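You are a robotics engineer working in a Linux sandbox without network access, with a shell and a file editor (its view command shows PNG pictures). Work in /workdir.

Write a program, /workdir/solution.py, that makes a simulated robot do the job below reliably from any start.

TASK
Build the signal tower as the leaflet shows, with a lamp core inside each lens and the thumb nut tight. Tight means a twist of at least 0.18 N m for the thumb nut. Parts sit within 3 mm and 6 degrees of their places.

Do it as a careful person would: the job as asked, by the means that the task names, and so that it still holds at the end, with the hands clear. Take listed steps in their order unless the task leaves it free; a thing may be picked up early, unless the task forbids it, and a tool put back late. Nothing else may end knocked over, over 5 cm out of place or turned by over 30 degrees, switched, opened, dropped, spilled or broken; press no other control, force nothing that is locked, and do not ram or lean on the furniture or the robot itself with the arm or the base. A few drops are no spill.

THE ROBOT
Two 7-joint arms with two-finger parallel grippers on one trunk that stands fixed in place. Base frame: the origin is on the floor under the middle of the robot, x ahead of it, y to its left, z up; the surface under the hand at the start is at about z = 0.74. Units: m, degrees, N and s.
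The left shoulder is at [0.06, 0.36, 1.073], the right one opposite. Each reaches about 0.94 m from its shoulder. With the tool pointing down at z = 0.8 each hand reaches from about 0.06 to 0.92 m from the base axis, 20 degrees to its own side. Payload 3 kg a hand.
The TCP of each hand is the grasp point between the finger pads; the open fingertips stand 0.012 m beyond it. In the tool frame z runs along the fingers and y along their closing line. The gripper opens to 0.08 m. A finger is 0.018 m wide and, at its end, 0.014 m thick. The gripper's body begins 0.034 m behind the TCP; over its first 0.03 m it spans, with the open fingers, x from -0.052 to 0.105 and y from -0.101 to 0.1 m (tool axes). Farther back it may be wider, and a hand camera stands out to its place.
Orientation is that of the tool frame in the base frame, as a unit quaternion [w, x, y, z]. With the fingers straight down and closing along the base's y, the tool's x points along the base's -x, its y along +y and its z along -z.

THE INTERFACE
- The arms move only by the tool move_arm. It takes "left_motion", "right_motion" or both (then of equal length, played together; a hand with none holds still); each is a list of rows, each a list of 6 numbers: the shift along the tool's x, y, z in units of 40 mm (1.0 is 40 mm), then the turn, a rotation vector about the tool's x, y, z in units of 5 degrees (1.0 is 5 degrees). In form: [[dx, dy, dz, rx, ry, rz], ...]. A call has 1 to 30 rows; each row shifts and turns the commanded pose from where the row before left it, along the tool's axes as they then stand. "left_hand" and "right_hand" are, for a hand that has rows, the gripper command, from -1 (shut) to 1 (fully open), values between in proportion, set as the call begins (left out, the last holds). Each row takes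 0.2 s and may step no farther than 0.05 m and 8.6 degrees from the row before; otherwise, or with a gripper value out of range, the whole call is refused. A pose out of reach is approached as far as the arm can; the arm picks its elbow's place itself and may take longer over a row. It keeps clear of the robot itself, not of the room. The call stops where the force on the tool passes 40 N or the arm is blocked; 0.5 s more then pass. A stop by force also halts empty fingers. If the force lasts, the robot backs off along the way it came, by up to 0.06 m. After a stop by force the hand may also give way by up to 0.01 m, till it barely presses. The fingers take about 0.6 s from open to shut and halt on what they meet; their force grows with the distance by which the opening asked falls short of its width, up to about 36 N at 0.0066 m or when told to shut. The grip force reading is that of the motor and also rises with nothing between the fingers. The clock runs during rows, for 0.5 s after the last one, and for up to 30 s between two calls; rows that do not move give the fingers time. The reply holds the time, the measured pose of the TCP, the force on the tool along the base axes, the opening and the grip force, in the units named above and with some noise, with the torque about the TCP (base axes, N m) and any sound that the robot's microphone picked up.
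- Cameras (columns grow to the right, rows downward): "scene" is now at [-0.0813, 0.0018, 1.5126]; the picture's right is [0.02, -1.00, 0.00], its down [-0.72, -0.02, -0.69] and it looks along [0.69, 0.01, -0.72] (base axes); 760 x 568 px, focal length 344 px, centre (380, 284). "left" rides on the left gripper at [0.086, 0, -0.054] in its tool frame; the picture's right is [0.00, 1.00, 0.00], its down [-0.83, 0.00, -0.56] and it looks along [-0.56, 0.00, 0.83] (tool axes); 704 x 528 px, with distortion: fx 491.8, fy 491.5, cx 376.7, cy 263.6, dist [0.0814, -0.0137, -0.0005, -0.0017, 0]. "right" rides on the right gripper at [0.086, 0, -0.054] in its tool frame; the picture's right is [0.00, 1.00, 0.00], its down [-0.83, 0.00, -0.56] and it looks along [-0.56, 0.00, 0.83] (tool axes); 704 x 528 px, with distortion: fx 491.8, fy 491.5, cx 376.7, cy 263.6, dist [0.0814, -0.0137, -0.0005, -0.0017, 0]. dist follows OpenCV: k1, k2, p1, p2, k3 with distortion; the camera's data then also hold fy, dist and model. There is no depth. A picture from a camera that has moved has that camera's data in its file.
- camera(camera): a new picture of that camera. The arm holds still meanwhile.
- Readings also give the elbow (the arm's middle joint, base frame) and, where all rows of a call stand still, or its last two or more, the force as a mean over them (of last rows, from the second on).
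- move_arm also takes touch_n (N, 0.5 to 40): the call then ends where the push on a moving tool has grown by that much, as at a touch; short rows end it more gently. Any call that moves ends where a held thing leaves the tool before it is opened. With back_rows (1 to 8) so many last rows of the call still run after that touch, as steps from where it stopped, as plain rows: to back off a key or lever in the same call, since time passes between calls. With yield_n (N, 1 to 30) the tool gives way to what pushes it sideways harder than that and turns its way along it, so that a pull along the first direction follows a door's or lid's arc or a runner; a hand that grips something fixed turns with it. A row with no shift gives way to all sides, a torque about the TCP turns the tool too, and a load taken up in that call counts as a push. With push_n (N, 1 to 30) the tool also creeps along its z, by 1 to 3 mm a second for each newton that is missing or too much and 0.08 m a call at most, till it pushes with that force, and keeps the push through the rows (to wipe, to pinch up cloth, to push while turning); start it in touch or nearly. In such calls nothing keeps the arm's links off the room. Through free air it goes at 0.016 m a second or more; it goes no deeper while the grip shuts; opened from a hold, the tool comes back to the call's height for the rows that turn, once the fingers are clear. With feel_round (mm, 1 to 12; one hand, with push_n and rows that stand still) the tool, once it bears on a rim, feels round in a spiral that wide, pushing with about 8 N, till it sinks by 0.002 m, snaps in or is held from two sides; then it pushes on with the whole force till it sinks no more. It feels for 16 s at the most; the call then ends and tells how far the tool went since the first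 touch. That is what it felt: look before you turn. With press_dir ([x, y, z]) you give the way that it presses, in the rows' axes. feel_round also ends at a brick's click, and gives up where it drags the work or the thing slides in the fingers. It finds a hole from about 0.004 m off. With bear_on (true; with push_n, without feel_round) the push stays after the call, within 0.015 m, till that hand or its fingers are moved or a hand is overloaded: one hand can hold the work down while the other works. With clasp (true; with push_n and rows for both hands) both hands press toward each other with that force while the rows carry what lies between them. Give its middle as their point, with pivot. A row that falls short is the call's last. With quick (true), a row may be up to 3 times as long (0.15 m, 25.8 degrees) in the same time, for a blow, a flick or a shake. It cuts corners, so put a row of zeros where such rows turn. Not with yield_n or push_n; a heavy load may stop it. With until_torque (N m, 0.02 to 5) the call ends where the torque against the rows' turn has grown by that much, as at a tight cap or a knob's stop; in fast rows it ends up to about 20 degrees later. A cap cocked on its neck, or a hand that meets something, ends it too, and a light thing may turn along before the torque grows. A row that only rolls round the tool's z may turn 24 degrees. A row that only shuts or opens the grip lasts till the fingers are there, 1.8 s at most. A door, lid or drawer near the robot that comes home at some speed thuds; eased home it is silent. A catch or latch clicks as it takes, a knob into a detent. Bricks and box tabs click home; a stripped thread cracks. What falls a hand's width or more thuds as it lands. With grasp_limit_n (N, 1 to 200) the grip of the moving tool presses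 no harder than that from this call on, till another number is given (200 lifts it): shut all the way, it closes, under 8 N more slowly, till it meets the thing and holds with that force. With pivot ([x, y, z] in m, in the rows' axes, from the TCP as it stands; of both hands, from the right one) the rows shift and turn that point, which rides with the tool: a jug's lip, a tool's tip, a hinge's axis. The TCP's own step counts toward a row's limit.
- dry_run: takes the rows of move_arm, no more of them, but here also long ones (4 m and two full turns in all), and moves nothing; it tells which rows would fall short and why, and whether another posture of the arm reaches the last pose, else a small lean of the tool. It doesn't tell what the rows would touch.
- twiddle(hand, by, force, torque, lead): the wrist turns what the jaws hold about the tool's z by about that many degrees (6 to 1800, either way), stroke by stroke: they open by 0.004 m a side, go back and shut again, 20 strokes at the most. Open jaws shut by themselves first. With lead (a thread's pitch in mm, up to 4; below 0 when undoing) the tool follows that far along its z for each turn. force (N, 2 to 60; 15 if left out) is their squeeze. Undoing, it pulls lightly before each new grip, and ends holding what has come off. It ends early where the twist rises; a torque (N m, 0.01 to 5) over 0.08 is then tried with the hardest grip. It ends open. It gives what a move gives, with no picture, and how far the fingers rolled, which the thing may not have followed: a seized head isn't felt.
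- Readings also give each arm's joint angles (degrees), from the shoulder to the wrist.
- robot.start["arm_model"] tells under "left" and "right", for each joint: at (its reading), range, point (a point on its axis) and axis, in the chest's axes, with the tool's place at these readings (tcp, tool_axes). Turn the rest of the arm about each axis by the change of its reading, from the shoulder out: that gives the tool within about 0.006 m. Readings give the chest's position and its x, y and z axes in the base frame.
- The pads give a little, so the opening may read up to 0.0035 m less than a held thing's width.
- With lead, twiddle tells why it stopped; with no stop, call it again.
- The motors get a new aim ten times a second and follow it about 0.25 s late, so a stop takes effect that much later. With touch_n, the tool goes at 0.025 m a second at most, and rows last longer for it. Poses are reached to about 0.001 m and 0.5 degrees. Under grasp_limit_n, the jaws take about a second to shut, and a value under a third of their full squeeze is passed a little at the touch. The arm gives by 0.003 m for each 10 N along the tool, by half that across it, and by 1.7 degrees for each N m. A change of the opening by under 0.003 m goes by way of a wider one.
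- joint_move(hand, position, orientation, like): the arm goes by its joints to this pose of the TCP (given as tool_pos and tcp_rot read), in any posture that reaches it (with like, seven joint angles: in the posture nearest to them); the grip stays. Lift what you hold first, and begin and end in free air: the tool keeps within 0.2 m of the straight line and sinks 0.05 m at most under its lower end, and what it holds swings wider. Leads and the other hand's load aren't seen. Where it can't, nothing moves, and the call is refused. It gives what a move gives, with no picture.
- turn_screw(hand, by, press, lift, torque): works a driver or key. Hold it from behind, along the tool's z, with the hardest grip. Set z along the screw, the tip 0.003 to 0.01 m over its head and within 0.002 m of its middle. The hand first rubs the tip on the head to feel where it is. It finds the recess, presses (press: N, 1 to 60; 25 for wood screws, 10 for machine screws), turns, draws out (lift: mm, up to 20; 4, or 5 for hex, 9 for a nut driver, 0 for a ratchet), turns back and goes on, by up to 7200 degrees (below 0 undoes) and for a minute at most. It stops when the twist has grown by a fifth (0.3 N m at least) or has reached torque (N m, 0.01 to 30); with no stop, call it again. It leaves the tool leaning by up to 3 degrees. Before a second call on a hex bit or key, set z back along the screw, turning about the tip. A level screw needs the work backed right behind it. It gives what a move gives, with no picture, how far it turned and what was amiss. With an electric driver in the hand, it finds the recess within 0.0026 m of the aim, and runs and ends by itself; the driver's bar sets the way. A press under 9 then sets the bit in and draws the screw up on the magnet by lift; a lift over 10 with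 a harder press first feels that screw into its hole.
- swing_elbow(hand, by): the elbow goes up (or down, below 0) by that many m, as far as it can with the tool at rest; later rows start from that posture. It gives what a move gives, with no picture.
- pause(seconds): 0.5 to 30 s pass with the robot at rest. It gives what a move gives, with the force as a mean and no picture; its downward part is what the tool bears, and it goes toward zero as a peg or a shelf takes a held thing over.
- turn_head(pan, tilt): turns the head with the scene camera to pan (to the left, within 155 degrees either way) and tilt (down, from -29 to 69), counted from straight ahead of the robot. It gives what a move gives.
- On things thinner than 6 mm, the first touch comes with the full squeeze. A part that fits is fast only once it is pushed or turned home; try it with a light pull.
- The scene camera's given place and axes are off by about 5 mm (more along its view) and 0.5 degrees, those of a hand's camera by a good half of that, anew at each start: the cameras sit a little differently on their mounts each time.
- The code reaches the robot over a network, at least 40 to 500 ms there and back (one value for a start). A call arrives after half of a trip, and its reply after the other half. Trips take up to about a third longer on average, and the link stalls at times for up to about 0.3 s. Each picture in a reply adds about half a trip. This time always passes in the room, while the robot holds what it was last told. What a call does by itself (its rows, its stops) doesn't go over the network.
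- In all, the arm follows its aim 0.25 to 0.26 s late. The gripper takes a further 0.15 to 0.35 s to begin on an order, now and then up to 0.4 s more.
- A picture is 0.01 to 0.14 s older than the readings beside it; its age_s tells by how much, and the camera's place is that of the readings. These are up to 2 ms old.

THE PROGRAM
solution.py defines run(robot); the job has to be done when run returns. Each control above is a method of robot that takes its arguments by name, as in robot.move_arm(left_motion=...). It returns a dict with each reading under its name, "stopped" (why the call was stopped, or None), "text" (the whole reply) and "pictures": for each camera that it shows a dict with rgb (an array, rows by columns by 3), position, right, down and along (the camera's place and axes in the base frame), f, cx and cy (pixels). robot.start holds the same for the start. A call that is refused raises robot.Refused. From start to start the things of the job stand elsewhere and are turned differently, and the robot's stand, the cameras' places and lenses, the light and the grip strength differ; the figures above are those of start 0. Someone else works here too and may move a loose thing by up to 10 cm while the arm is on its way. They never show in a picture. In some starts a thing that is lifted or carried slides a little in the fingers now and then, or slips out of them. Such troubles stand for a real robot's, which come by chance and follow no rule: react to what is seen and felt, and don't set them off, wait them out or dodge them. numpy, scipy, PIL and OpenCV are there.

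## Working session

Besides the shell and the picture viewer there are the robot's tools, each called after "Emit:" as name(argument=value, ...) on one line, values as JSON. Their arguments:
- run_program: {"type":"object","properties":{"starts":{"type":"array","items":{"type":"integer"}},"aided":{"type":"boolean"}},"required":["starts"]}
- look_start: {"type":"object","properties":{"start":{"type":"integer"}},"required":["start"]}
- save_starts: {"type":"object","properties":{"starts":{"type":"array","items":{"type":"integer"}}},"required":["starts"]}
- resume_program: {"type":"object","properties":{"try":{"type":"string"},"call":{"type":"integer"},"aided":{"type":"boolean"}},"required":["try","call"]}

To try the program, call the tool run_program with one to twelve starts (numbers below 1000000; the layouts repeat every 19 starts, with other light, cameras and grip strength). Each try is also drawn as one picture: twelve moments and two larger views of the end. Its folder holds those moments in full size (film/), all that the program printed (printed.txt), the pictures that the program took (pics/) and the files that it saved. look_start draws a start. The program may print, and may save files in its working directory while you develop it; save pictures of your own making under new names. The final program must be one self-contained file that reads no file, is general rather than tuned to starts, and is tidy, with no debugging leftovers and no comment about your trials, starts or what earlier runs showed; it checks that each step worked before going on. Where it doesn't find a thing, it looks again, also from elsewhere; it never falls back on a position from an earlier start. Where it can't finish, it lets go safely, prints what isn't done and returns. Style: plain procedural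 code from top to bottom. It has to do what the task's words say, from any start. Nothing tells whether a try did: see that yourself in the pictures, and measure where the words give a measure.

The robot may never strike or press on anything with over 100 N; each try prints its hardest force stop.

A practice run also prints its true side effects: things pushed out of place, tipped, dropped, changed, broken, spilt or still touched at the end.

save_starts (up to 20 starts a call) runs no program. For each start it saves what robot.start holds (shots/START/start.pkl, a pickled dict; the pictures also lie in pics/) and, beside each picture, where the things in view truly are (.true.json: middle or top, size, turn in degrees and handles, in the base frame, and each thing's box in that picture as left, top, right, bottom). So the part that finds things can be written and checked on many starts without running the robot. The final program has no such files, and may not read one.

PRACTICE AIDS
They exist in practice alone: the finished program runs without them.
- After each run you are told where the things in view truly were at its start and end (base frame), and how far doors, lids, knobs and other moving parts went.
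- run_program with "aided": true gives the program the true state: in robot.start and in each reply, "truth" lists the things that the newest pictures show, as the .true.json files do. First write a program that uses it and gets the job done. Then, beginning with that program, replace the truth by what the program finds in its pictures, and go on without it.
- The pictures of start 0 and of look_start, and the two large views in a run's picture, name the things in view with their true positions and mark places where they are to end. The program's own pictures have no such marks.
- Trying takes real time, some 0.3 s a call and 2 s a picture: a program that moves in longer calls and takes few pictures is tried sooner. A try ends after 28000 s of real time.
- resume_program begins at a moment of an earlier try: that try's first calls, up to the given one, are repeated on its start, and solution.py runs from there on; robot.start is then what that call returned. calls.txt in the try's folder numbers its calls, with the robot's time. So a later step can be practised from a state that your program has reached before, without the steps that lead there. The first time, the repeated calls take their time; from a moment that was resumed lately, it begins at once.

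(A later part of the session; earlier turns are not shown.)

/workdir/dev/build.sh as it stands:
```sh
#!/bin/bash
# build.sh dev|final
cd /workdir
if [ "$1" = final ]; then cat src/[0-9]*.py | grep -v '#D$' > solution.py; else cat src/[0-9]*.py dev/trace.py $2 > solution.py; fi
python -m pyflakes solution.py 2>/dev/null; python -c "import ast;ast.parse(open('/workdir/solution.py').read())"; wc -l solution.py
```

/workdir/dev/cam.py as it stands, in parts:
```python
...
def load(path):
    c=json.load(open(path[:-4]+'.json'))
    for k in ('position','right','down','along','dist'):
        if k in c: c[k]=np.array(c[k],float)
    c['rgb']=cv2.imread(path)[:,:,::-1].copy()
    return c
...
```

Emit:
run_program(starts=[2001,2002,2003,2004,2005,2006,2007,2008,2009,2010,2011,2012])

```text
start 2001: the program ran to its end; ended at 882 s after 320 calls; force stops 1, the hardest at 46 N; side effects: none; picture: runs/025_start2001/film.png
truly, at the start (base frame, m): lamp core middle [0.684, 0.333, 0.752], turned -169.0 degrees; green lens middle [0.669, -0.126, 0.755], turned -142.0 degrees; divider disc middle [0.555, 0.015, 0.747], turned -80.0 degrees; lamp core middle [0.846, 0.385, 0.752], turned 87.0 degrees; orange lens middle [0.687, 0.448, 0.755], turned -112.0 degrees; divider disc middle [0.508, 0.107, 0.747], turned 169.0 degrees; lamp core middle [0.623, 0.042, 0.752], turned 98.0 degrees; red lens middle [0.658, 0.267, 0.755], turned 103.0 degrees; buzzer middle [0.507, -0.068, 0.752], turned 29.0 degrees; top cover middle [0.565, 0.274, 0.747], turned 85.0 degrees; thumb nut middle [0.761, -0.117, 0.748], turned -22.0 degrees
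truly, at the end (base frame, m): green lens middle [0.647, 0.125, 0.79], turned 8.0 degrees; divider disc middle [0.648, 0.125, 0.846], turned -72.0 degrees; orange lens middle [0.648, 0.125, 0.828], turned 57.0 degrees; divider disc middle [0.648, 0.125, 0.809], turned 179.0 degrees; red lens middle [0.648, 0.124, 0.865], turned 97.0 degrees; buzzer middle [0.647, 0.124, 0.89], turned 40.0 degrees; top cover middle [0.648, 0.126, 0.909], turned 27.0 degrees; thumb nut middle [0.648, 0.125, 0.924], turned -131.0 degrees; grey t-shirt middle [0.515, -0.492, 0.75]; black lead middle [0.571, 0.544, 0.743]; white lead middle [0.571, 0.652, 0.743]; black plug middle [0.683, 0.517, 0.747], turned -90.0 degrees; black plug middle [0.683, 0.571, 0.747], turned -90.0 degrees; white plug middle [0.682, 0.625, 0.747], turned -90.0 degrees; white plug middle [0.682, 0.679, 0.747], turned -90.0 degrees
Step 2, green lens: the right hand met something
The signal tower is built and its nut is tight.

start 2002: the program ran to its end; ended at 740 s after 313 calls; force stops 0; side effects: none; picture: runs/025_start2002/film.png
truly, at the start (base frame, m): lamp core middle [0.727, 0.026, 0.752], turned 32.0 degrees; green lens middle [0.496, -0.11, 0.755], turned 109.0 degrees; divider disc middle [0.606, -0.166, 0.747], turned 119.0 degrees; lamp core middle [0.499, 0.339, 0.752], turned -130.0 degrees; orange lens middle [0.501, 0.091, 0.755], turned 109.0 degrees; divider disc middle [0.607, 0.298, 0.747], turned 119.0 degrees; lamp core middle [0.684, 0.208, 0.752], turned -18.0 degrees; red lens middle [0.614, -0.283, 0.755], turned 8.0 degrees; buzzer middle [0.614, -0.049, 0.752], turned 31.0 degrees; top cover middle [0.606, 0.163, 0.747], turned -168.0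 degrees; thumb nut middle [0.707, -0.178, 0.748], turned 99.0 degrees; leaflet middle [0.849, 0.133, 0.883], turned -93.0 degrees; black plug middle [0.683, 0.467, 0.747], turned -90.0 degrees; black lead middle [0.571, 0.494, 0.743]; black plug middle [0.683, 0.521, 0.747], turned -90.0 degrees
truly, at the end (base frame, m): lamp core middle [0.649, 0.075, 0.865], turned 101.0 degrees; green lens middle [0.648, 0.075, 0.79], turned -36.0 degrees; divider disc middle [0.648, 0.075, 0.809], turned 135.0 degrees; orange lens middle [0.648, 0.075, 0.828], turned 109.0 degrees; divider disc middle [0.648, 0.075, 0.847], turned 64.0 degrees; red lens middle [0.648, 0.076, 0.865], turned 141.0 degrees; buzzer middle [0.648, 0.076, 0.89], turned 14.0 degrees; top cover middle [0.648, 0.074, 0.909], turned -51.0 degrees; thumb nut middle [0.648, 0.075, 0.924], turned 1.0 degrees; black lead middle [0.571, 0.494, 0.743]; grey t-shirt middle [0.515, -0.542, 0.75]; white lead middle [0.571, 0.602, 0.743]; black plug middle [0.683, 0.521, 0.747], turned -90.0 degrees; black plug middle [0.683, 0.467, 0.747], turned -90.0 degrees; white plug middle [0.683, 0.575, 0.747], turned -90.0 degrees; white plug middle [0.683, 0.629, 0.747], turned -90.0 degrees
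Step 9, buzzer: the buzzer is no longer where it was
The signal tower is built and its nut is tight.

start 2003: the program ran to its end; ended at 630 s after 298 calls; force stops 0; side effects: none; picture: runs/025_start2003/film.png
truly, at the start (base frame, m): lamp core middle [0.493, 0.081, 0.752], turned 43.0 degrees; green lens middle [0.568, 0.144, 0.755], turned -165.0 degrees; divider disc middle [0.64, -0.098, 0.747], turned -108.0 degrees; lamp core middle [0.672, 0.316, 0.752], turned 142.0 degrees; orange lens middle [0.765, 0.494, 0.755], turned -52.0 degrees; divider disc middle [0.58, 0.362, 0.747], turned -64.0 degrees; lamp core middle [0.719, 0.246, 0.752], turned 160.0 degrees; red lens middle [0.648, 0.045, 0.755], turned 57.0 degrees; buzzer middle [0.557, -0.072, 0.752], turned -145.0 degrees; top cover middle [0.596, 0.257, 0.747], turned 44.0 degrees; thumb nut middle [0.678, -0.024, 0.748], turned -34.0 degrees; leaflet middle [0.859, 0.136, 0.883], turned -90.0 degrees
truly, at the end (base frame, m): green lens middle [0.647, 0.176, 0.79], turned -45.0 degrees; divider disc middle [0.648, 0.175, 0.809], turned -108.0 degrees; orange lens middle [0.648, 0.175, 0.828], turned 158.0 degrees; divider disc middle [0.648, 0.175, 0.847], turned -106.0 degrees; red lens middle [0.648, 0.175, 0.865], turned 93.0 degrees; buzzer middle [0.649, 0.175, 0.89], turned -121.0 degrees; top cover middle [0.648, 0.176, 0.909], turned 28.0 degrees; thumb nut middle [0.648, 0.175, 0.924], turned -151.0 degrees; grey t-shirt middle [0.515, -0.442, 0.75]; black lead middle [0.571, 0.594, 0.743]; white lead middle [0.571, 0.702, 0.743]; black plug middle [0.683, 0.567, 0.747], turned -90.0 degrees; black plug middle [0.682, 0.621, 0.747], turned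 -90.0 degrees; white plug middle [0.682, 0.675, 0.747], turned -90.0 degrees; white plug middle [0.682, 0.729, 0.747], turned -90.0 degrees
The signal tower is built and its nut is tight.

start 2004: the program ran to its end; ended at 797 s after 303 calls; force stops 0; side effects: none; picture: runs/025_start2004/film.png
truly, at the start (base frame, m): lamp core middle [0.611, 0.419, 0.752], turned -171.0 degrees; green lens middle [0.678, -0.095, 0.755], turned 63.0 degrees; divider disc middle [0.708, 0.019, 0.747], turned -20.0 degrees; lamp core middle [0.574, -0.038, 0.752], turned 35.0 degrees; orange lens middle [0.605, 0.268, 0.755], turned 133.0 degrees; divider disc middle [0.555, 0.355, 0.747], turned 57.0 degrees; lamp core middle [0.764, 0.357, 0.752], turned 86.0 degrees; red lens middle [0.799, 0.059, 0.755], turned 8.0 degrees; buzzer middle [0.781, 0.201, 0.752], turned 45.0 degrees; top cover middle [0.633, 0.152, 0.747], turned 51.0 degrees; thumb nut middle [0.555, 0.126, 0.748], turned -153.0 degrees
truly, at the end (base frame, m): green lens middle [0.698, 0.125, 0.79], turned -77.0 degrees; divider disc middle [0.698, 0.125, 0.809], turned -50.0 degrees; orange lens middle [0.698, 0.126, 0.828], turned -177.0 degrees; divider disc middle [0.698, 0.125, 0.847], turned -15.0 degrees; red lens middle [0.698, 0.125, 0.865], turned -55.0 degrees; buzzer middle [0.699, 0.125, 0.89], turned -42.0 degrees; top cover middle [0.698, 0.126, 0.909], turned 109.0 degrees; thumb nut middle [0.698, 0.125, 0.924], turned 72.0 degrees; grey t-shirt middle [0.565, -0.492, 0.75]; black lead middle [0.621, 0.544, 0.743]; white lead middle [0.621, 0.652, 0.743]; black plug middle [0.733, 0.517, 0.747], turned -90.0 degrees; black plug middle [0.733,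 0.571, 0.747], turned -90.0 degrees
The signal tower is built and its nut is tight.

start 2005: the program ran to its end; ended at 672 s after 271 calls; force stops 0; side effects: none; picture: runs/025_start2005/film.png
truly, at the start (base frame, m): lamp core middle [0.54, -0.12, 0.752], turned 76.0 degrees; green lens middle [0.632, -0.146, 0.755], turned 178.0 degrees; divider disc middle [0.733, -0.213, 0.747], turned -154.0 degrees; lamp core middle [0.562, 0.302, 0.752], turned -134.0 degrees; orange lens middle [0.553, 0.19, 0.755], turned 45.0 degrees; divider disc middle [0.689, 0.069, 0.747], turned 100.0 degrees; lamp core middle [0.543, -0.203, 0.752], turned 41.0 degrees; red lens middle [0.541, -0.006, 0.755], turned -94.0 degrees; buzzer middle [0.588, 0.08, 0.752], turned -14.0 degrees; top cover middle [0.669, 0.194, 0.747], turned -34.0 degrees; thumb nut middle [0.73, -0.005, 0.748], turned 121.0 degrees
truly, at the end (base frame, m): green lens middle [0.648, -0.025, 0.79], turned -131.0 degrees; divider disc middle [0.648, -0.025, 0.809], turned -120.0 degrees; orange lens middle [0.648, -0.025, 0.828], turned 6.0 degrees; divider disc middle [0.648, -0.025, 0.847], turned 155.0 degrees; red lens middle [0.648, -0.024, 0.865], turned -129.0 degrees; buzzer middle [0.648, -0.025, 0.89], turned -31.0 degrees; top cover middle [0.649, -0.025, 0.909], turned -60.0 degrees; thumb nut middle [0.648, -0.025, 0.924], turned -174.0 degrees; black lead middle [0.571, 0.394, 0.743]; white lead middle [0.571, 0.502, 0.743]; grey t-shirt middle [0.515, -0.642, 0.75]; black plug middle [0.683, 0.421, 0.747], turned -90.0 degrees; white plug middle [0.683, 0.475, 0.747], turned -90.0 degrees; black plug middle [0.683, 0.367, 0.747], turned -90.0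 degrees; white plug middle [0.683, 0.529, 0.747], turned -90.0 degrees; red plug middle [0.683, 0.585, 0.747], turned -90.0 degrees
The signal tower is built and its nut is tight.

start 2006: the program ran to its end; ended at 973 s after 408 calls; force stops 0; side effects: none; picture: runs/025_start2006/film.png
truly, at the start (base frame, m): lamp core middle [0.565, 0.259, 0.752], turned 161.0 degrees; green lens middle [0.78, 0.245, 0.755], turned 2.0 degrees; divider disc middle [0.664, -0.106, 0.747], turned 86.0 degrees; lamp core middle [0.792, 0.167, 0.752], turned 6.0 degrees; orange lens middle [0.784, 0.43, 0.755], turned -37.0 degrees; divider disc middle [0.657, 0.068, 0.747], turned 81.0 degrees; lamp core middle [0.744, 0.319, 0.752], turned 5.0 degrees; red lens middle [0.706, -0.016, 0.755], turned -162.0 degrees; buzzer middle [0.586, -0.025, 0.752], turned -145.0 degrees; top cover middle [0.667, 0.341, 0.747], turned 26.0 degrees; thumb nut middle [0.632, 0.271, 0.748], turned 43.0 degrees; black lead middle [0.621, 0.594, 0.743]; black plug middle [0.733, 0.567, 0.747], turned -90.0 degrees; white lead middle [0.621, 0.702, 0.743]; black plug middle [0.732, 0.621, 0.747], turned -90.0 degrees
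truly, at the end (base frame, m): green lens middle [0.699, 0.175, 0.79], turned -61.0 degrees; divider disc middle [0.698, 0.175, 0.846], turned 47.0 degrees; orange lens middle [0.698, 0.175, 0.828], turned 51.0 degrees; divider disc middle [0.698, 0.175, 0.809], turned 85.0 degrees; red lens middle [0.698, 0.175, 0.865], turned -179.0 degrees; buzzer middle [0.699, 0.176, 0.89], turned -139.0 degrees; top cover middle [0.698, 0.174, 0.909], turned -52.0 degrees; thumb nut middle [0.698, 0.175, 0.924], turned -119.0 degrees; grey t-shirt middle [0.565, -0.442, 0.75]; black lead middle [0.621, 0.594, 0.743]; white lead middle [0.621, 0.702, 0.743]; black plug middle [0.733, 0.567, 0.747], turned -90.0 degrees; black plug middle [0.732, 0.621, 0.747], turned -90.0 degrees
Step 2, green lens: the green lens slipped out of the fingers
Step 3, divider disc: the divider disc slipped out of the fingers
Step 6, divider disc: the divider disc is no longer where it was
The signal tower is built and its nut is tight.

start 2007: the program ran to its end; ended at 898 s after 378 calls; force stops 0; side effects: none; picture: runs/025_start2007/film.png
truly, at the start (base frame, m): lamp core middle [0.745, 0.19, 0.752], turned -47.0 degrees; green lens middle [0.711, -0.348, 0.755], turned -123.0 degrees; divider disc middle [0.741, -0.145, 0.747], turned 26.0 degrees; lamp core middle [0.742, -0.071, 0.752], turned -152.0 degrees; orange lens middle [0.536, 0.023, 0.755], turned 70.0 degrees; divider disc middle [0.535, -0.134, 0.747], turned 118.0 degrees; lamp core middle [0.6, -0.006, 0.752], turned -113.0 degrees; red lens middle [0.544, -0.34, 0.755], turned -130.0 degrees; buzzer middle [0.634, -0.269, 0.752], turned 96.0 degrees; top cover middle [0.673, 0.113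, 0.747], turned -165.0 degrees; thumb nut middle [0.707, -0.221, 0.748], turned -160.0 degrees; black plug middle [0.683, 0.267, 0.747], turned -90.0 degrees; black lead middle [0.571, 0.294, 0.743]; black plug middle [0.683, 0.321, 0.747], turned -90.0 degrees; white plug middle [0.683, 0.375, 0.747], turned -90.0 degrees; white lead middle [0.571, 0.402, 0.743]
truly, at the end (base frame, m): green lens middle [0.648, -0.125, 0.79], turned -106.0 degrees; divider disc middle [0.648, -0.124, 0.846], turned 164.0 degrees; orange lens middle [0.647, -0.124, 0.828], turned 56.0 degrees; divider disc middle [0.648, -0.125, 0.809], turned 170.0 degrees; red lens middle [0.648, -0.124, 0.865], turned -140.0 degrees; buzzer middle [0.647, -0.125, 0.89], turned 101.0 degrees; top cover middle [0.647, -0.125, 0.909], turned 173.0 degrees; thumb nut middle [0.648, -0.125, 0.924], turned 167.0 degrees; white lead middle [0.571, 0.402, 0.743]; black lead middle [0.571, 0.294, 0.743]; grey t-shirt middle [0.515, -0.742, 0.75]; white plug middle [0.683, 0.375, 0.747], turned -90.0 degrees; white plug middle [0.683, 0.429, 0.747], turned -90.0 degrees; black plug middle [0.683, 0.321, 0.747], turned -90.0 degrees; red plug middle [0.683, 0.485, 0.747], turned -90.0 degrees; black plug middle [0.683, 0.267, 0.747], turned -90.0 degrees
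Step 6, divider disc: the divider disc slipped out of the fingers
Step 9, buzzer: the buzzer slipped out of the fingers
The signal tower is built and its nut is tight.

start 2008: the program ran to its end; ended at 894 s after 335 calls; force stops 1, the hardest at 45 N; side effects: none; picture: runs/025_start2008/film.png
truly, at the start (base frame, m): lamp core middle [0.584, 0.092, 0.752], turned 110.0 degrees; green lens middle [0.512, 0.123, 0.755], turned 82.0 degrees; divider disc middle [0.561, -0.001, 0.747], turned -144.0 degrees; lamp core middle [0.675, 0.277, 0.752], turned 115.0 degrees; orange lens middle [0.517, 0.402, 0.755], turned -74.0 degrees; divider disc middle [0.738, 0.161, 0.747], turned 118.0 degrees; lamp core middle [0.515, 0.198, 0.752], turned 60.0 degrees; red lens middle [0.517, 0.271, 0.755], turned -129.0 degrees; buzzer middle [0.69, -0.024, 0.752], turned -64.0 degrees; top cover middle [0.62, 0.2, 0.747], turned 118.0 degrees; thumb nut middle [0.697, -0.145, 0.748], turned 14.0 degrees; black plug middle [0.683, 0.517, 0.747], turned -90.0 degrees; black lead middle [0.571, 0.544, 0.743]; black plug middle [0.683, 0.571, 0.747], turned -90.0 degrees
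truly, at the end (base frame, m): green lens middle [0.648, 0.126, 0.79], turned -90.0 degrees; divider disc middle [0.648, 0.125, 0.846], turned -161.0 degrees; orange lens middle [0.648, 0.125, 0.828], turned -48.0 degrees; divider disc middle [0.648, 0.125, 0.809], turned 45.0 degrees; red lens middle [0.648, 0.125, 0.865], turned -137.0 degrees; buzzer middle [0.648, 0.126, 0.89], turned -94.0 degrees; top cover middle [0.649, 0.125, 0.909], turned 79.0 degrees; thumb nut middle [0.648, 0.125, 0.924], turned -114.0 degrees; grey t-shirt middle [0.515, -0.492, 0.75]; black lead middle [0.571, 0.544, 0.743]; white lead middle [0.571, 0.652, 0.743]; black plug middle [0.683, 0.517, 0.747], turned -90.0 degrees; black plug middle [0.683, 0.571, 0.747], turned -90.0 degrees; white plug middle [0.683, 0.625, 0.747], turned -90.0 degrees; white plug middle [0.683, 0.679, 0.747], turned -90.0 degrees
Step 2, green lens: the right hand met something
Step 2, green lens: the green lens is no longer where it was
The signal tower is built and its nut is tight.

start 2009: the program ran to its end; ended at 738 s after 315 calls; force stops 0; side effects: none; picture: runs/025_start2009/film.png
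truly, at the start (base frame, m): lamp core middle [0.782, 0.43, 0.752], turned -12.0 degrees; green lens middle [0.691, 0.035, 0.755], turned 11.0 degrees; divider disc middle [0.641, 0.317, 0.747], turned -109.0 degrees; lamp core middle [0.76, 0.214, 0.752], turned -14.0 degrees; orange lens middle [0.562, 0.182, 0.755], turned -81.0 degrees; divider disc middle [0.75, 0.298, 0.747], turned 14.0 degrees; lamp core middle [0.605, 0.395, 0.752], turned 0.0 degrees; red lens middle [0.687, -0.191, 0.755], turned 79.0 degrees; buzzer middle [0.605, -0.114, 0.752], turned -159.0 degrees; top cover middle [0.615, 0.458, 0.747], turned -33.0 degrees; thumb nut middle [0.678, 0.206, 0.748], turned -174.0 degrees; black lead middle [0.621, 0.544, 0.743]
truly, at the end (base frame, m): green lens middle [0.698, 0.125, 0.79], turned 21.0 degrees; divider disc middle [0.697, 0.125, 0.846], turned -143.0 degrees; orange lens middle [0.698, 0.125, 0.828], turned 116.0 degrees; divider disc middle [0.698, 0.125, 0.809], turned -15.0 degrees; red lens middle [0.697, 0.126, 0.865], turned 121.0 degrees; buzzer middle [0.698, 0.126, 0.89], turned -156.0 degrees; top cover middle [0.697, 0.125, 0.909], turned -55.0 degrees; thumb nut middle [0.698, 0.125, 0.924], turned -12.0 degrees; grey t-shirt middle [0.565, -0.492, 0.75]; black lead middle [0.621, 0.544, 0.743]; white lead middle [0.621, 0.652, 0.743]; black plug middle [0.733, 0.517, 0.747], turned -90.0 degrees; black plug middle [0.733, 0.571, 0.747], turned -90.0 degrees
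The signal tower is built and its nut is tight.

start 2010: the program ran to its end; ended at 875 s after 383 calls; force stops 0; side effects: none; picture: runs/025_start2010/film.png
truly, at the start (base frame, m): lamp core middle [0.504, 0.023, 0.752], turned -112.0 degrees; green lens middle [0.612, -0.169, 0.755], turned -78.0 degrees; divider disc middle [0.744, 0.137, 0.747], turned 146.0 degrees; lamp core middle [0.738, 0.07, 0.752], turned -20.0 degrees; orange lens middle [0.735, 0.239, 0.755], turned -75.0 degrees; divider disc middle [0.499, 0.173, 0.747], turned 103.0 degrees; lamp core middle [0.494, 0.314, 0.752], turned 141.0 degrees; red lens middle [0.705, -0.222, 0.755], turned -147.0 degrees; buzzer middle [0.506, -0.247, 0.752], turned 86.0 degrees; top cover middle [0.575, 0.258, 0.747], turned 65.0 degrees; thumb nut middle [0.716, -0.015, 0.748], turned -172.0 degrees; black lead middle [0.571, 0.494, 0.743]; black plug middle [0.683, 0.467, 0.747], turned -90.0 degrees; black plug middle [0.683, 0.521, 0.747], turned -90.0 degrees; white lead middle [0.571, 0.602, 0.743]
truly, at the end (base frame, m): green lens middle [0.647, 0.075, 0.79], turned -68.0 degrees; divider disc middle [0.648, 0.075, 0.846], turned 79.0 degrees; orange lens middle [0.648, 0.075, 0.828], turned 31.0 degrees; divider disc middle [0.648, 0.074, 0.809], turned 88.0 degrees; red lens middle [0.648, 0.075, 0.865], turned 11.0 degrees; buzzer middle [0.649, 0.076, 0.89], turned 119.0 degrees; top cover middle [0.647, 0.074, 0.909], turned 10.0 degrees; thumb nut middle [0.648, 0.075, 0.924], turned 165.0 degrees; black lead middle [0.571, 0.494, 0.743]; grey t-shirt middle [0.515, -0.542, 0.75]; white lead middle [0.571, 0.602, 0.743]; black plug middle [0.683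, 0.467, 0.747], turned -90.0 degrees; black plug middle [0.683, 0.521, 0.747], turned -90.0 degrees; white plug middle [0.683, 0.575, 0.747], turned -90.0 degrees; white plug middle [0.683, 0.629, 0.747], turned -90.0 degrees; red plug middle [0.683, 0.685, 0.747], turned -90.0 degrees
Step 9, buzzer: the buzzer is no longer where it was
The signal tower is built and its nut is tight.

start 2011: the program ran to its end; ended at 663 s after 262 calls; force stops 0; side effects: none; picture: runs/025_start2011/film.png
truly, at the start (base frame, m): lamp core middle [0.73, 0.176, 0.752], turned 137.0 degrees; green lens middle [0.532, -0.075, 0.755], turned 82.0 degrees; divider disc middle [0.53, 0.102, 0.747], turned -154.0 degrees; lamp core middle [0.539, 0.194, 0.752], turned 7.0 degrees; orange lens middle [0.687, 0.257, 0.755], turned 74.0 degrees; divider disc middle [0.639, 0.167, 0.747], turned 108.0 degrees; lamp core middle [0.521, 0.016, 0.752], turned -95.0 degrees; red lens middle [0.616, -0.03, 0.755], turned -17.0 degrees; buzzer middle [0.503, -0.219, 0.752], turned 101.0 degrees; top cover middle [0.577, 0.32, 0.747], turned -110.0 degrees; thumb nut middle [0.697, -0.055, 0.748], turned -145.0 degrees
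truly, at the end (base frame, m): green lens middle [0.648, 0.075, 0.79], turned -29.0 degrees; divider disc middle [0.648, 0.075, 0.809], turned 174.0 degrees; orange lens middle [0.649, 0.076, 0.828], turned -164.0 degrees; divider disc middle [0.648, 0.075, 0.847], turned 109.0 degrees; red lens middle [0.648, 0.075, 0.865], turned -22.0 degrees; buzzer middle [0.647, 0.075, 0.89], turned 158.0 degrees; top cover middle [0.649, 0.075, 0.909], turned -167.0 degrees; thumb nut middle [0.648, 0.075, 0.924], turned 37.0 degrees; grey t-shirt middle [0.515, -0.542, 0.75]; black lead middle [0.571, 0.494, 0.743]; white lead middle [0.571, 0.602, 0.743]; black plug middle [0.683, 0.521, 0.747], turned -90.0 degrees; black plug middle [0.683, 0.467, 0.747], turned -90.0 degrees; white plug middle [0.682, 0.575, 0.747], turned -90.0 degrees; white plug middle [0.682, 0.629, 0.747], turned -90.0 degrees; red plug middle [0.682, 0.685, 0.747], turned -90.0 degrees
The signal tower is built and its nut is tight.

start 2012: the program ran to its end; ended at 715 s after 313 calls; force stops 0; side effects: none; picture: runs/025_start2012/film.png
truly, at the start (base frame, m): lamp core middle [0.627, 0.286, 0.752], turned 15.0 degrees; green lens middle [0.736, -0.117, 0.755], turned -172.0 degrees; divider disc middle [0.724, 0.152, 0.747], turned -11.0 degrees; lamp core middle [0.707, 0.448, 0.752], turned -104.0 degrees; orange lens middle [0.621, 0.36, 0.755], turned 179.0 degrees; divider disc middle [0.537, 0.303, 0.747], turned -162.0 degrees; lamp core middle [0.521, 0.489, 0.752], turned 5.0 degrees; red lens middle [0.518, 0.054, 0.755], turned -142.0 degrees; buzzer middle [0.524, -0.141, 0.752], turned -9.0 degrees; top cover middle [0.569, 0.216, 0.747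], turned -122.0 degrees; thumb nut middle [0.727, -0.003, 0.748], turned 90.0 degrees; black lead middle [0.571, 0.544, 0.743]; black plug middle [0.683, 0.517, 0.747], turned -90.0 degrees
truly, at the end (base frame, m): green lens middle [0.648, 0.125, 0.79], turned -172.0 degrees; orange lens middle [0.649, 0.126, 0.828], turned 179.0 degrees; divider disc middle [0.648, 0.126, 0.847], turned 155.0 degrees; lamp core middle [0.648, 0.125, 0.865], turned -139.0 degrees; red lens middle [0.648, 0.125, 0.865], turned 63.0 degrees; buzzer middle [0.647, 0.125, 0.89], turned 74.0 degrees; top cover middle [0.647, 0.125, 0.909], turned -150.0 degrees; thumb nut middle [0.648, 0.125, 0.924], turned 69.0 degrees; grey t-shirt middle [0.515, -0.492, 0.75]; black lead middle [0.571, 0.544, 0.743]; white lead middle [0.571, 0.652, 0.743]; black plug middle [0.683, 0.517, 0.747], turned -90.0 degrees; black plug middle [0.683, 0.571, 0.747], turned -90.0 degrees; white plug middle [0.682, 0.625, 0.747], turned -90.0 degrees; white plug middle [0.682, 0.679, 0.747], turned -90.0 degrees
The signal tower is built and its nut is tight.
```

```bash
cd /workdir; ls runs/025_start2001 runs/025_start2001/film; for s in 2001 2008; do echo == $s; cat runs/025_start$s/printed.txt; grep -n -i "force\|stop" runs/025_start$s/calls.txt | cut -c1-260 | head -10; head -3 runs/025_start$s/calls.txt | cut -c1-300; done
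```

```text
runs/025_start2001:
calls.txt
film
film.png
pics
printed.txt
solution.py

runs/025_start2001/film:
00_0s.png
01_32s.png
02_60s.png
03_105s.png
04_147s.png
05_192s.png
06_269s.png
07_340s.png
08_431s.png
09_537s.png
10_666s.png
11_882s.png
== 2001
Step 2, green lens: the right hand met something
The signal tower is built and its nut is tight.
1 1.6 s move_arm
2 1.9 s camera
3 4.0 s move_arm
== 2008
Step 2, green lens: the right hand met something
Step 2, green lens: the green lens is no longer where it was
The signal tower is built and its nut is tight.
1 1.8 s move_arm
2 2.0 s camera
3 4.4 s move_arm
```

View /workdir/runs/025_start2012/film.png

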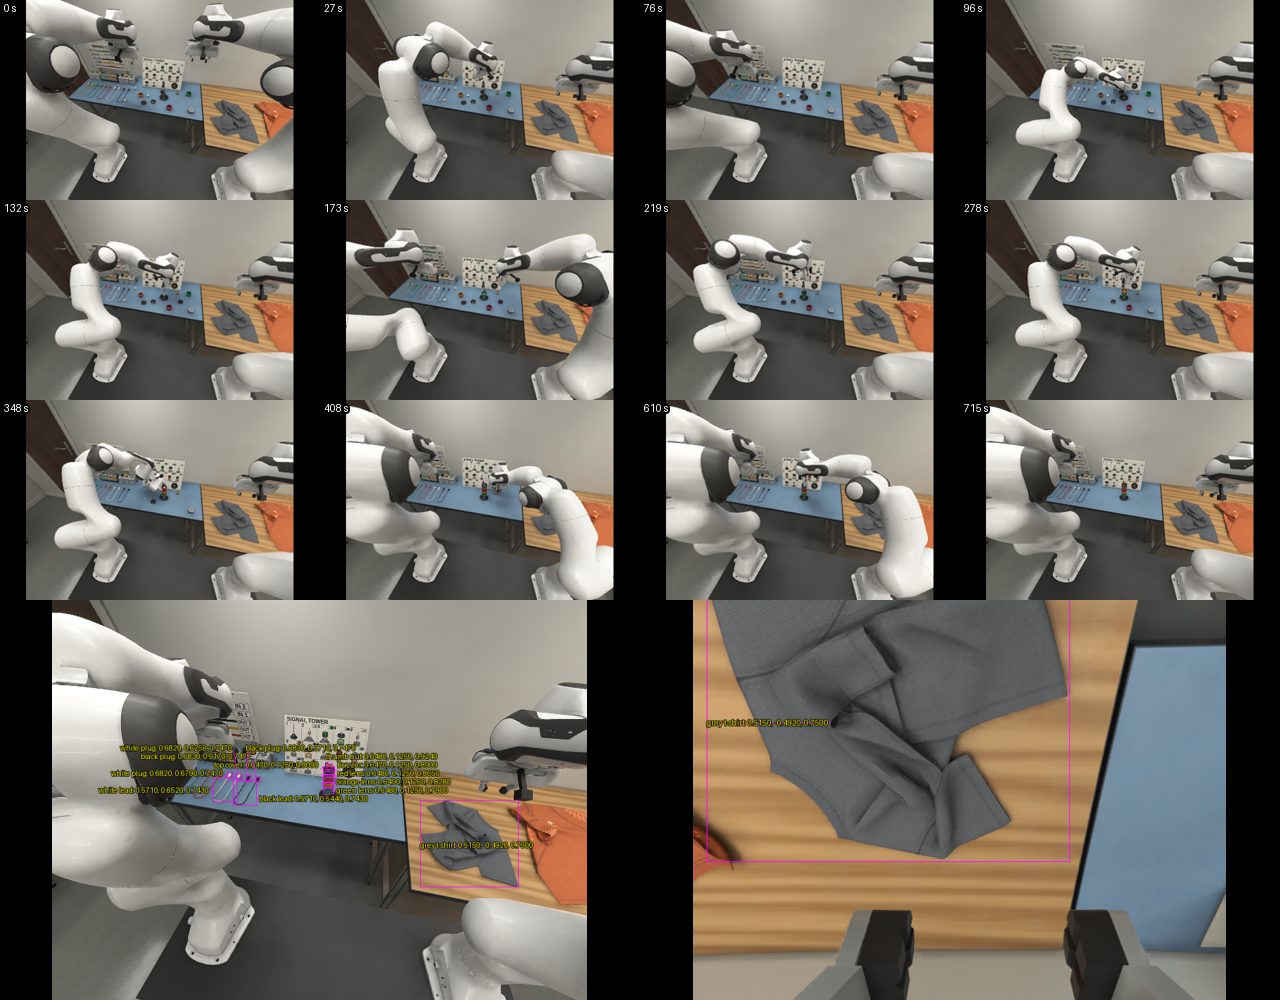

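```bash
cd /workdir; sed -n 20,90p runs/025_start2001/calls.txt | tr '\n' ';'; echo; ls runs/025_start2001/pics | grep png | head -40 | tr '\n' ' '; echo; sed -n 20,100p runs/025_start2008/calls.txt | tr '\n' ';'; echo;  ls runs/025_start2008/pics | grep png | head -40 | tr '\n' ' '; cat dev/trace.py; cat dev/resume.py; cat dev/log.sh
```

```text
20 40.5 s move_arm;21 45.3 s move_arm;22 46.8 s move_arm;23 47.1 s camera;24 51.2 s move_arm;25 52.6 s move_arm;26 53.0 s camera;27 60.1 s move_arm;28 61.9 s move_arm;29 63.4 s move_arm;30 63.7 s camera;31 86.0 s move_arm;32 88.3 s move_arm;33 88.6 s camera;34 91.6 s move_arm;35 92.8 s move_arm;36 94.7 s move_arm;37 98.5 s move_arm;38 98.8 s camera;39 100.5 s move_arm;40 101.8 s move_arm;41 105.0 s move_arm;42 106.9 s move_arm;43 108.1 s move_arm;44 108.5 s camera;45 118.7 s move_arm;46 121.0 s move_arm;47 121.3 s camera;48 124.3 s move_arm;49 125.5 s move_arm;50 127.5 s move_arm;51 134.5 s move_arm;52 137.5 s move_arm;53 137.9 s camera;54 139.4 s move_arm;55 146.5 s move_arm;56 146.8 s camera;57 149.1 s move_arm;58 150.2 s move_arm;59 153.8 s move_arm;60 156.0 s move_arm;61 158.4 s move_arm;62 159.6 s move_arm;63 161.1 s move_arm;64 162.1 s move_arm;65 164.2 s move_arm;66 168.8 s move_arm;67 175.5 s move_arm;68 177.0 s move_arm;69 177.3 s camera;70 181.4 s move_arm;71 182.9 s move_arm;72 183.2 s camera;73 189.3 s move_arm;74 191.6 s move_arm;75 191.9 s camera;76 195.1 s move_arm;77 195.4 s camera;78 197.9 s move_arm;79 198.2 s camera;80 200.9 s move_arm;81 201.2 s camera;82 220.0 s move_arm;83 224.3 s move_arm;84 226.6 s move_arm;85 226.9 s camera;86 228.5 s move_arm;87 231.0 s move_arm;88 232.9 s move_arm;89 236.3 s move_arm;90 236.7 s camera;
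000_left.png 000_right.png 000_scene.png 002_left.png 004_right.png 007_left.png 009_right.png 014_left.png 018_left.png 023_left.png 029_right.png 033_right.png 038_right.png 042_right.png 049_right.png 056_right.png 060_right.png 068_right.png 072_right.png 087_left.png 091_left.png 095_left.png 097_right.png 099_left.png 101_right.png 106_right.png 112_right.png 116_right.png 124_right.png 128_right.png 134_right.png 141_right.png 146_left.png 153_left.png 160_left.png 164_left.png 172_left.png 175_left.png 181_left.png 185_left.png 
20 39.6 s move_arm;21 44.4 s move_arm;22 45.8 s move_arm;23 46.1 s camera;24 50.0 s move_arm;25 51.4 s move_arm;26 51.7 s camera;27 58.7 s move_arm;28 60.5 s move_arm;29 61.8 s move_arm;30 62.1 s camera;31 87.5 s move_arm;32 89.7 s move_arm;33 89.9 s camera;34 91.3 s move_arm;35 93.8 s move_arm;36 95.0 s move_arm;37 97.2 s move_arm;38 100.6 s move_arm;39 100.9 s camera;40 102.5 s move_arm;41 103.7 s move_arm;42 104.9 s move_arm;43 106.0 s move_arm;44 108.4 s move_arm;45 109.8 s move_arm;46 111.0 s move_arm;47 111.3 s camera;48 125.6 s move_arm;49 127.7 s move_arm;50 128.0 s camera;51 129.4 s move_arm;52 131.9 s move_arm;53 133.0 s move_arm;54 135.2 s move_arm;55 142.1 s move_arm;56 145.7 s move_arm;57 145.9 s camera;58 147.4 s move_arm;59 154.4 s move_arm;60 154.7 s camera;61 157.3 s move_arm;62 158.3 s move_arm;63 165.3 s move_arm;64 167.1 s move_arm;65 169.2 s move_arm;66 171.6 s move_arm;67 173.4 s move_arm;68 174.7 s move_arm;69 175.7 s move_arm;70 177.7 s move_arm;71 183.6 s move_arm;72 190.3 s move_arm;73 191.7 s move_arm;74 191.9 s camera;75 196.0 s move_arm;76 197.3 s move_arm;77 197.6 s camera;78 203.8 s move_arm;79 206.0 s move_arm;80 206.3 s camera;81 209.3 s move_arm;82 209.6 s camera;83 212.0 s move_arm;84 212.2 s camera;85 214.7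 s move_arm;86 214.9 s camera;87 239.2 s move_arm;88 244.1 s move_arm;89 246.3 s move_arm;90 246.5 s camera;91 247.8 s move_arm;92 249.7 s move_arm;93 253.8 s move_arm;94 255.2 s move_arm;95 255.5 s camera;96 259.6 s move_arm;97 260.9 s move_arm;98 261.2 s camera;99 267.8 s move_arm;100 269.5 s move_arm;
000_left.png 000_right.png 000_scene.png 002_left.png 004_right.png 007_left.png 009_right.png 014_left.png 018_left.png 023_left.png 029_right.png 033_right.png 038_right.png 042_right.png 050_right.png 059_right.png 063_right.png 072_right.png 076_right.png 093_left.png 096_left.png 100_left.png 102_right.png 104_left.png 106_right.png 112_left.png 118_left.png 121_left.png 125_left.png 127_right.png 129_left.png 131_right.png 136_left.png 141_left.png 146_left.png 153_left.png 156_left.png 166_left.png 171_left.png 177_left.png 

LAST = []


def trace(job, what, data):
    if job is None:
        job = LAST[0]
    LAST[:] = [job]
    now = job["now"]
    if what in ("move_arm", "twiddle", "pause", "joint_move", "swing_elbow"):
        hands = [h for h in HANDS if h + "_motion" in data or data.get("hand") == h] or list(job["out"])[:1] or ["left"]
        h = hands[0]; p, R = tool_pose(job, h)
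        extra = {k: (round(v, 3) if isinstance(v, float) else v) for k, v in data.items() if not k.endswith("motion")}
        heard = [l for l in now["text"].split("\n") if not l.startswith(("left joints", "right joints", "left_", "right_", "time", "chest", "head", "stopped"))]
        print("  %6.1f %s %s n=%d p=%s hd=%.0f ln=%.1f gap=%.1f F=%s T=%s q=%s %s %s %s" % (now["time"], what[:4], h[0], len(data.get(h + "_motion", [])), np.round(p * 1000, 1).tolist(),
              np.degrees(np.arctan2(R[0, 1], -R[1, 1])), np.degrees(np.arctan2(R[2, 0], -R[2, 2])), now[h + "_finger_gap"] * 1000, now[h + "_contact_force"], now[h + "_torque"][2],
              np.round(now[h + "_joint angles"]).astype(int).tolist(), extra or "", ("STOP " + now["stopped"][:110]) if now["stopped"] else "", heard or ""))
    else:
        print("%6.1f %s %s" % (now["time"], what.upper(), " ".join("%s=%s" % (k, np.round(v, 3).tolist() if isinstance(v, (np.ndarray, float)) else v) for k, v in data.items() if k != "part")))


def checkpoint(job, index):
    import pickle
    print("===== step", index, STEPS[index][0])
    pickle.dump({k: v for k, v in job.items() if k not in ("robot", "now")}, open("job%02d.pkl" % index, "wb"))


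def blame(trouble):
    import traceback
    if not isinstance(trouble, Trouble):
        print("UNEXPECTED", traceback.format_exc())
# resume.py RUN STEP [extra.py]  -> builds solution.py that continues at that step; prints the call number
import sys,base64,zlib,re,subprocess
run,step=sys.argv[1],int(sys.argv[2])
blob=base64.b64encode(zlib.compress(open(f'/workdir/runs/{run}/job{step:02d}.pkl','rb').read())).decode()
extra=open(sys.argv[3]).read() if len(sys.argv)>3 else 'def resumed(job):\n    finish(job); print(" "*2100)\n'
open('/tmp/res.py','w').write(f'''
def run(robot):
    import pickle, zlib, base64
    job = new_job(robot); job.update(pickle.loads(zlib.decompress(base64.b64decode("{blob}"))))
    resumed(job)
'''+extra)
subprocess.run(['/workdir/dev/build.sh','dev','/tmp/res.py'])
L=open(f'/workdir/runs/{run}/printed.txt').read().split('===== step %d '%step)[0].strip().split('\n')
print(L[-3:]); t=float(L[-1].split()[0])
for l in open(f'/workdir/runs/{run}/calls.txt'):
    w=l.split()
    if w and w[0].isdigit() and t-1<float(w[1])<t+6: print(l.strip())
#!/bin/bash
# log.sh RUNDIR [exclude-pattern]
grep -v "^  .* move \|^  .* join " runs/$1/printed.txt | grep -v "SETTLED\|STOCK\|ROD \|CALIB\|LEAFLET\|RESTING${2:+\\|$2}" | sed 's/np.float64//g; s/np.int64//g; s/ aside=0.0 roll=0//; s/ pose=0//; s/ release=False//; s/\(\.[0-9][0-9][0-9]\)[0-9]*/\1/g' | cut -c1-170 | grep -v "^ *$"
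```

View /workdir/runs/025_start2001/film.png

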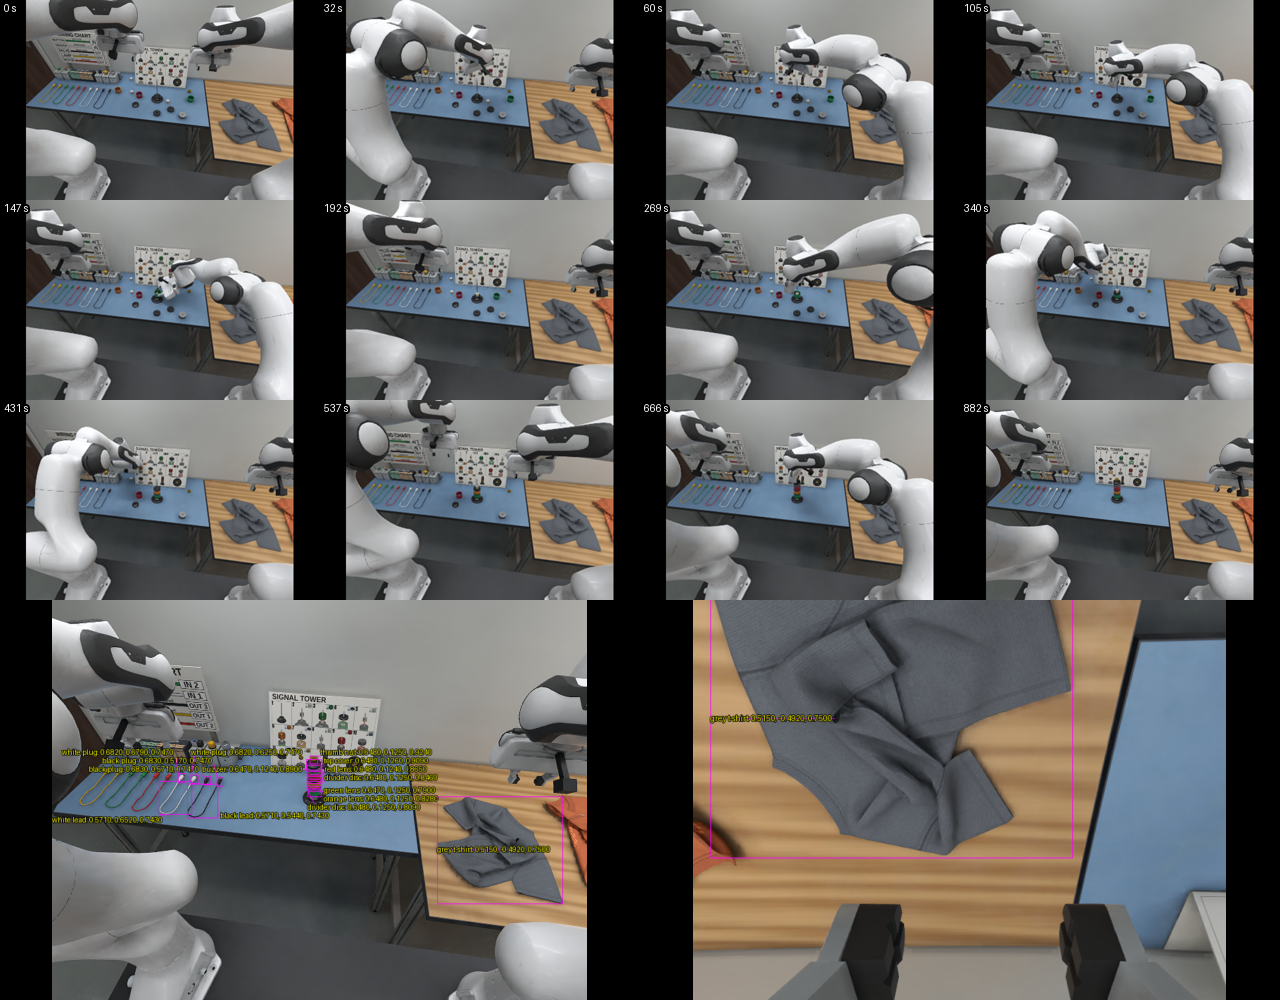

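```bash
cd /workdir; python - <<'E'
from PIL import Image
import json
fs=['runs/025_start2001/pics/056_right.png','runs/025_start2001/pics/060_right.png','runs/025_start2008/pics/059_right.png','runs/025_start2008/pics/063_right.png']
W=Image.new('RGB',(1408,1056))
for i,f in enumerate(fs):
    W.paste(Image.open(f),((i%2)*704,(i//2)*528)); print(f,json.load(open(f[:-3]+'json')))
W.save('/tmp/stop.png')
E
```

```text
runs/025_start2001/pics/056_right.png {'position': [0.6331, 0.0418, 0.9539], 'right': [-0.9851, 0.1724, 0.0002], 'down': [0.1424, 0.8136, 0.5637], 'along': [0.097, 0.5554, -0.8259], 'f': 491.8, 'cx': 376.7, 'cy': 263.6, 'fy': 491.5, 'dist': [0.0814, -0.0137, -0.0005, -0.0017, 0], 'model': 'radial', 'age_s': 0.082}
runs/025_start2001/pics/060_right.png {'position': [0.6567, -0.1173, 0.9134], 'right': [-0.5033, -0.8641, -0.0035], 'down': [-0.764, 0.4469, -0.4653], 'along': [0.4035, -0.2315, -0.8852], 'f': 491.8, 'cx': 376.7, 'cy': 263.6, 'fy': 491.5, 'dist': [0.0814, -0.0137, -0.0005, -0.0017, 0], 'model': 'radial', 'age_s': 0.081}
runs/025_start2008/pics/059_right.png {'position': [0.6323, 0.0397, 0.9801], 'right': [-0.9851, 0.1715, 0.0015], 'down': [0.1424, 0.813, 0.5646], 'along': [0.0957, 0.5565, -0.8253], 'f': 491.8, 'cx': 376.7, 'cy': 263.6, 'fy': 491.5, 'dist': [0.0814, -0.0137, -0.0005, -0.0017, 0], 'model': 'radial', 'age_s': 0.034}
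runs/025_start2008/pics/063_right.png {'position': [0.4972, 0.122, 0.9165], 'right': [-0.1767, -0.9842, -0.0002], 'down': [-0.8712, 0.1565, -0.4654], 'along': [0.4581, -0.0821, -0.8851], 'f': 491.8, 'cx': 376.7, 'cy': 263.6, 'fy': 491.5, 'dist': [0.0814, -0.0137, -0.0005, -0.0017, 0], 'model': 'radial', 'age_s': 0.03}
```

View /tmp/stop.png

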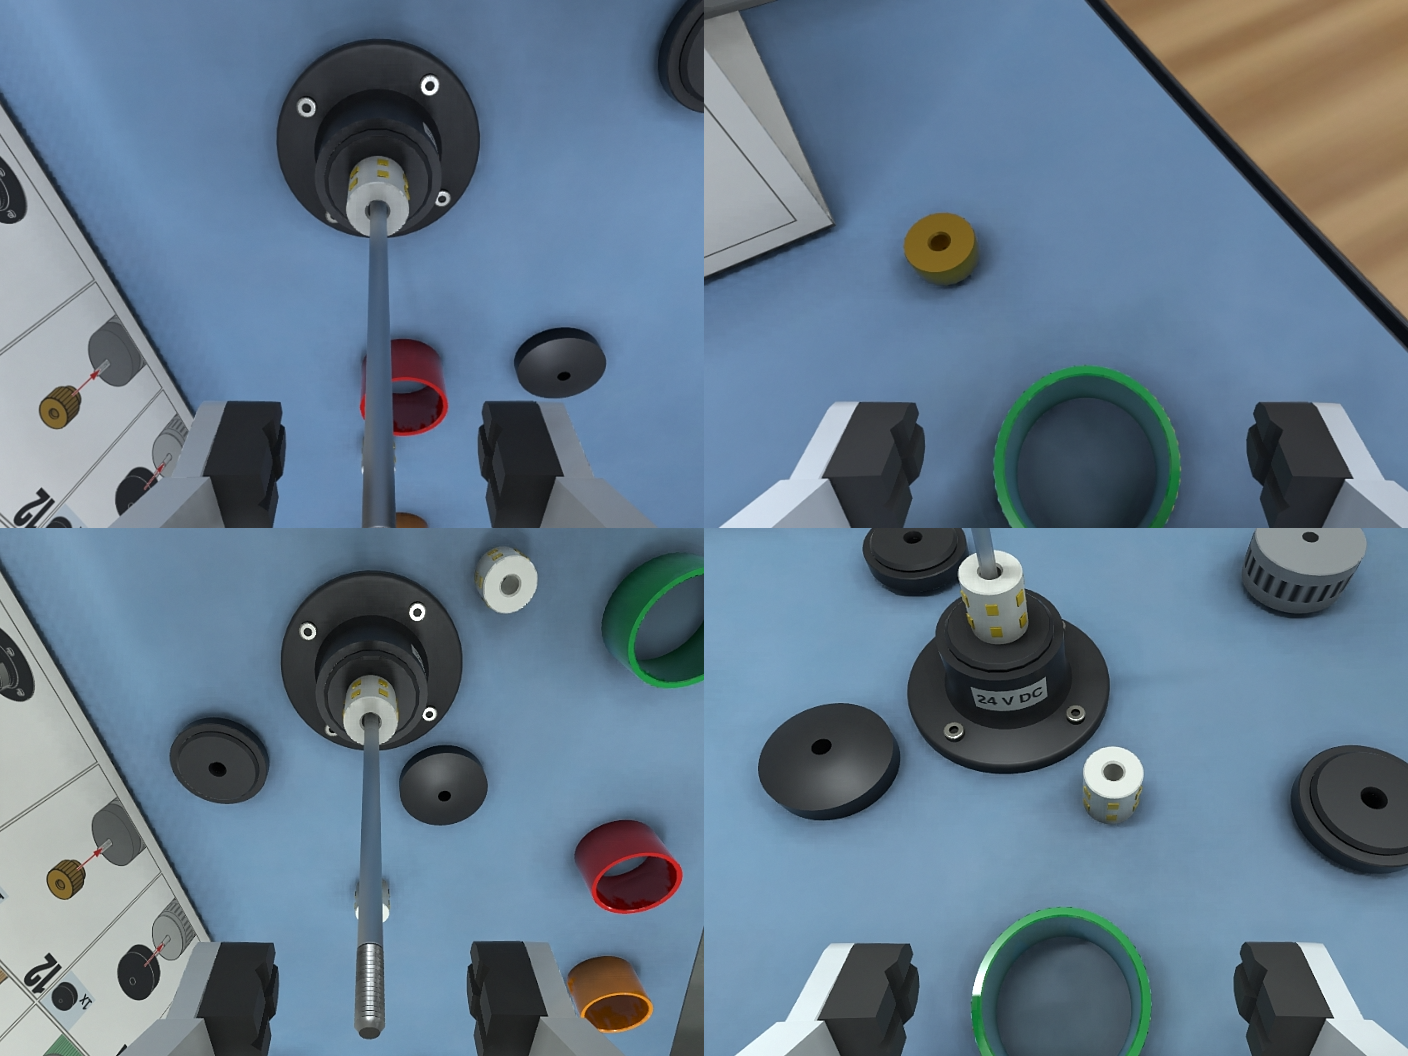

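```bash
cd /workdir; python - <<'E'
from PIL import Image
import json
fs=['runs/025_start2001/pics/068_right.png','runs/025_start2001/pics/072_right.png','runs/025_start2008/pics/072_right.png','runs/025_start2008/pics/076_right.png']
W=Image.new('RGB',(1408,1056))
for i,f in enumerate(fs):
    W.paste(Image.open(f),((i%2)*704,(i//2)*528)); print(f,json.load(open(f[:-3]+'json')))
W.save('/tmp/stop.png')
E
```

```text
runs/025_start2001/pics/068_right.png {'position': [0.6541, 0.1109, 1.085], 'right': [0.9403, 0.3404, 0.0005], 'down': [0.3001, -0.8281, -0.4736], 'along': [-0.1608, 0.4454, -0.8807], 'f': 491.8, 'cx': 376.7, 'cy': 263.6, 'fy': 491.5, 'dist': [0.0814, -0.0137, -0.0005, -0.0017, 0], 'model': 'radial', 'age_s': 0.104}
runs/025_start2001/pics/072_right.png {'position': [0.6557, 0.1083, 0.9143], 'right': [0.9402, 0.3405, 0.0002], 'down': [0.3001, -0.8282, -0.4734], 'along': [-0.161, 0.4452, -0.8808], 'f': 491.8, 'cx': 376.7, 'cy': 263.6, 'fy': 491.5, 'dist': [0.0814, -0.0137, -0.0005, -0.0017, 0], 'model': 'radial', 'age_s': 0.088}
runs/025_start2008/pics/072_right.png {'position': [0.6527, 0.1172, 1.0795], 'right': [0.9397, 0.3417, 0.0049], 'down': [0.3048, -0.8316, -0.4642], 'along': [-0.1545, 0.4378, -0.8857], 'f': 491.8, 'cx': 376.7, 'cy': 263.6, 'fy': 491.5, 'dist': [0.0814, -0.0137, -0.0005, -0.0017, 0], 'model': 'radial', 'age_s': 0.02}
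runs/025_start2008/pics/076_right.png {'position': [0.6515, 0.107, 0.9123], 'right': [0.9399, 0.3416, 0.0049], 'down': [0.3048, -0.8318, -0.4639], 'along': [-0.1543, 0.4374, -0.8859], 'f': 491.8, 'cx': 376.7, 'cy': 263.6, 'fy': 491.5, 'dist': [0.0814, -0.0137, -0.0005, -0.0017, 0], 'model': 'radial', 'age_s': 0.023}
```

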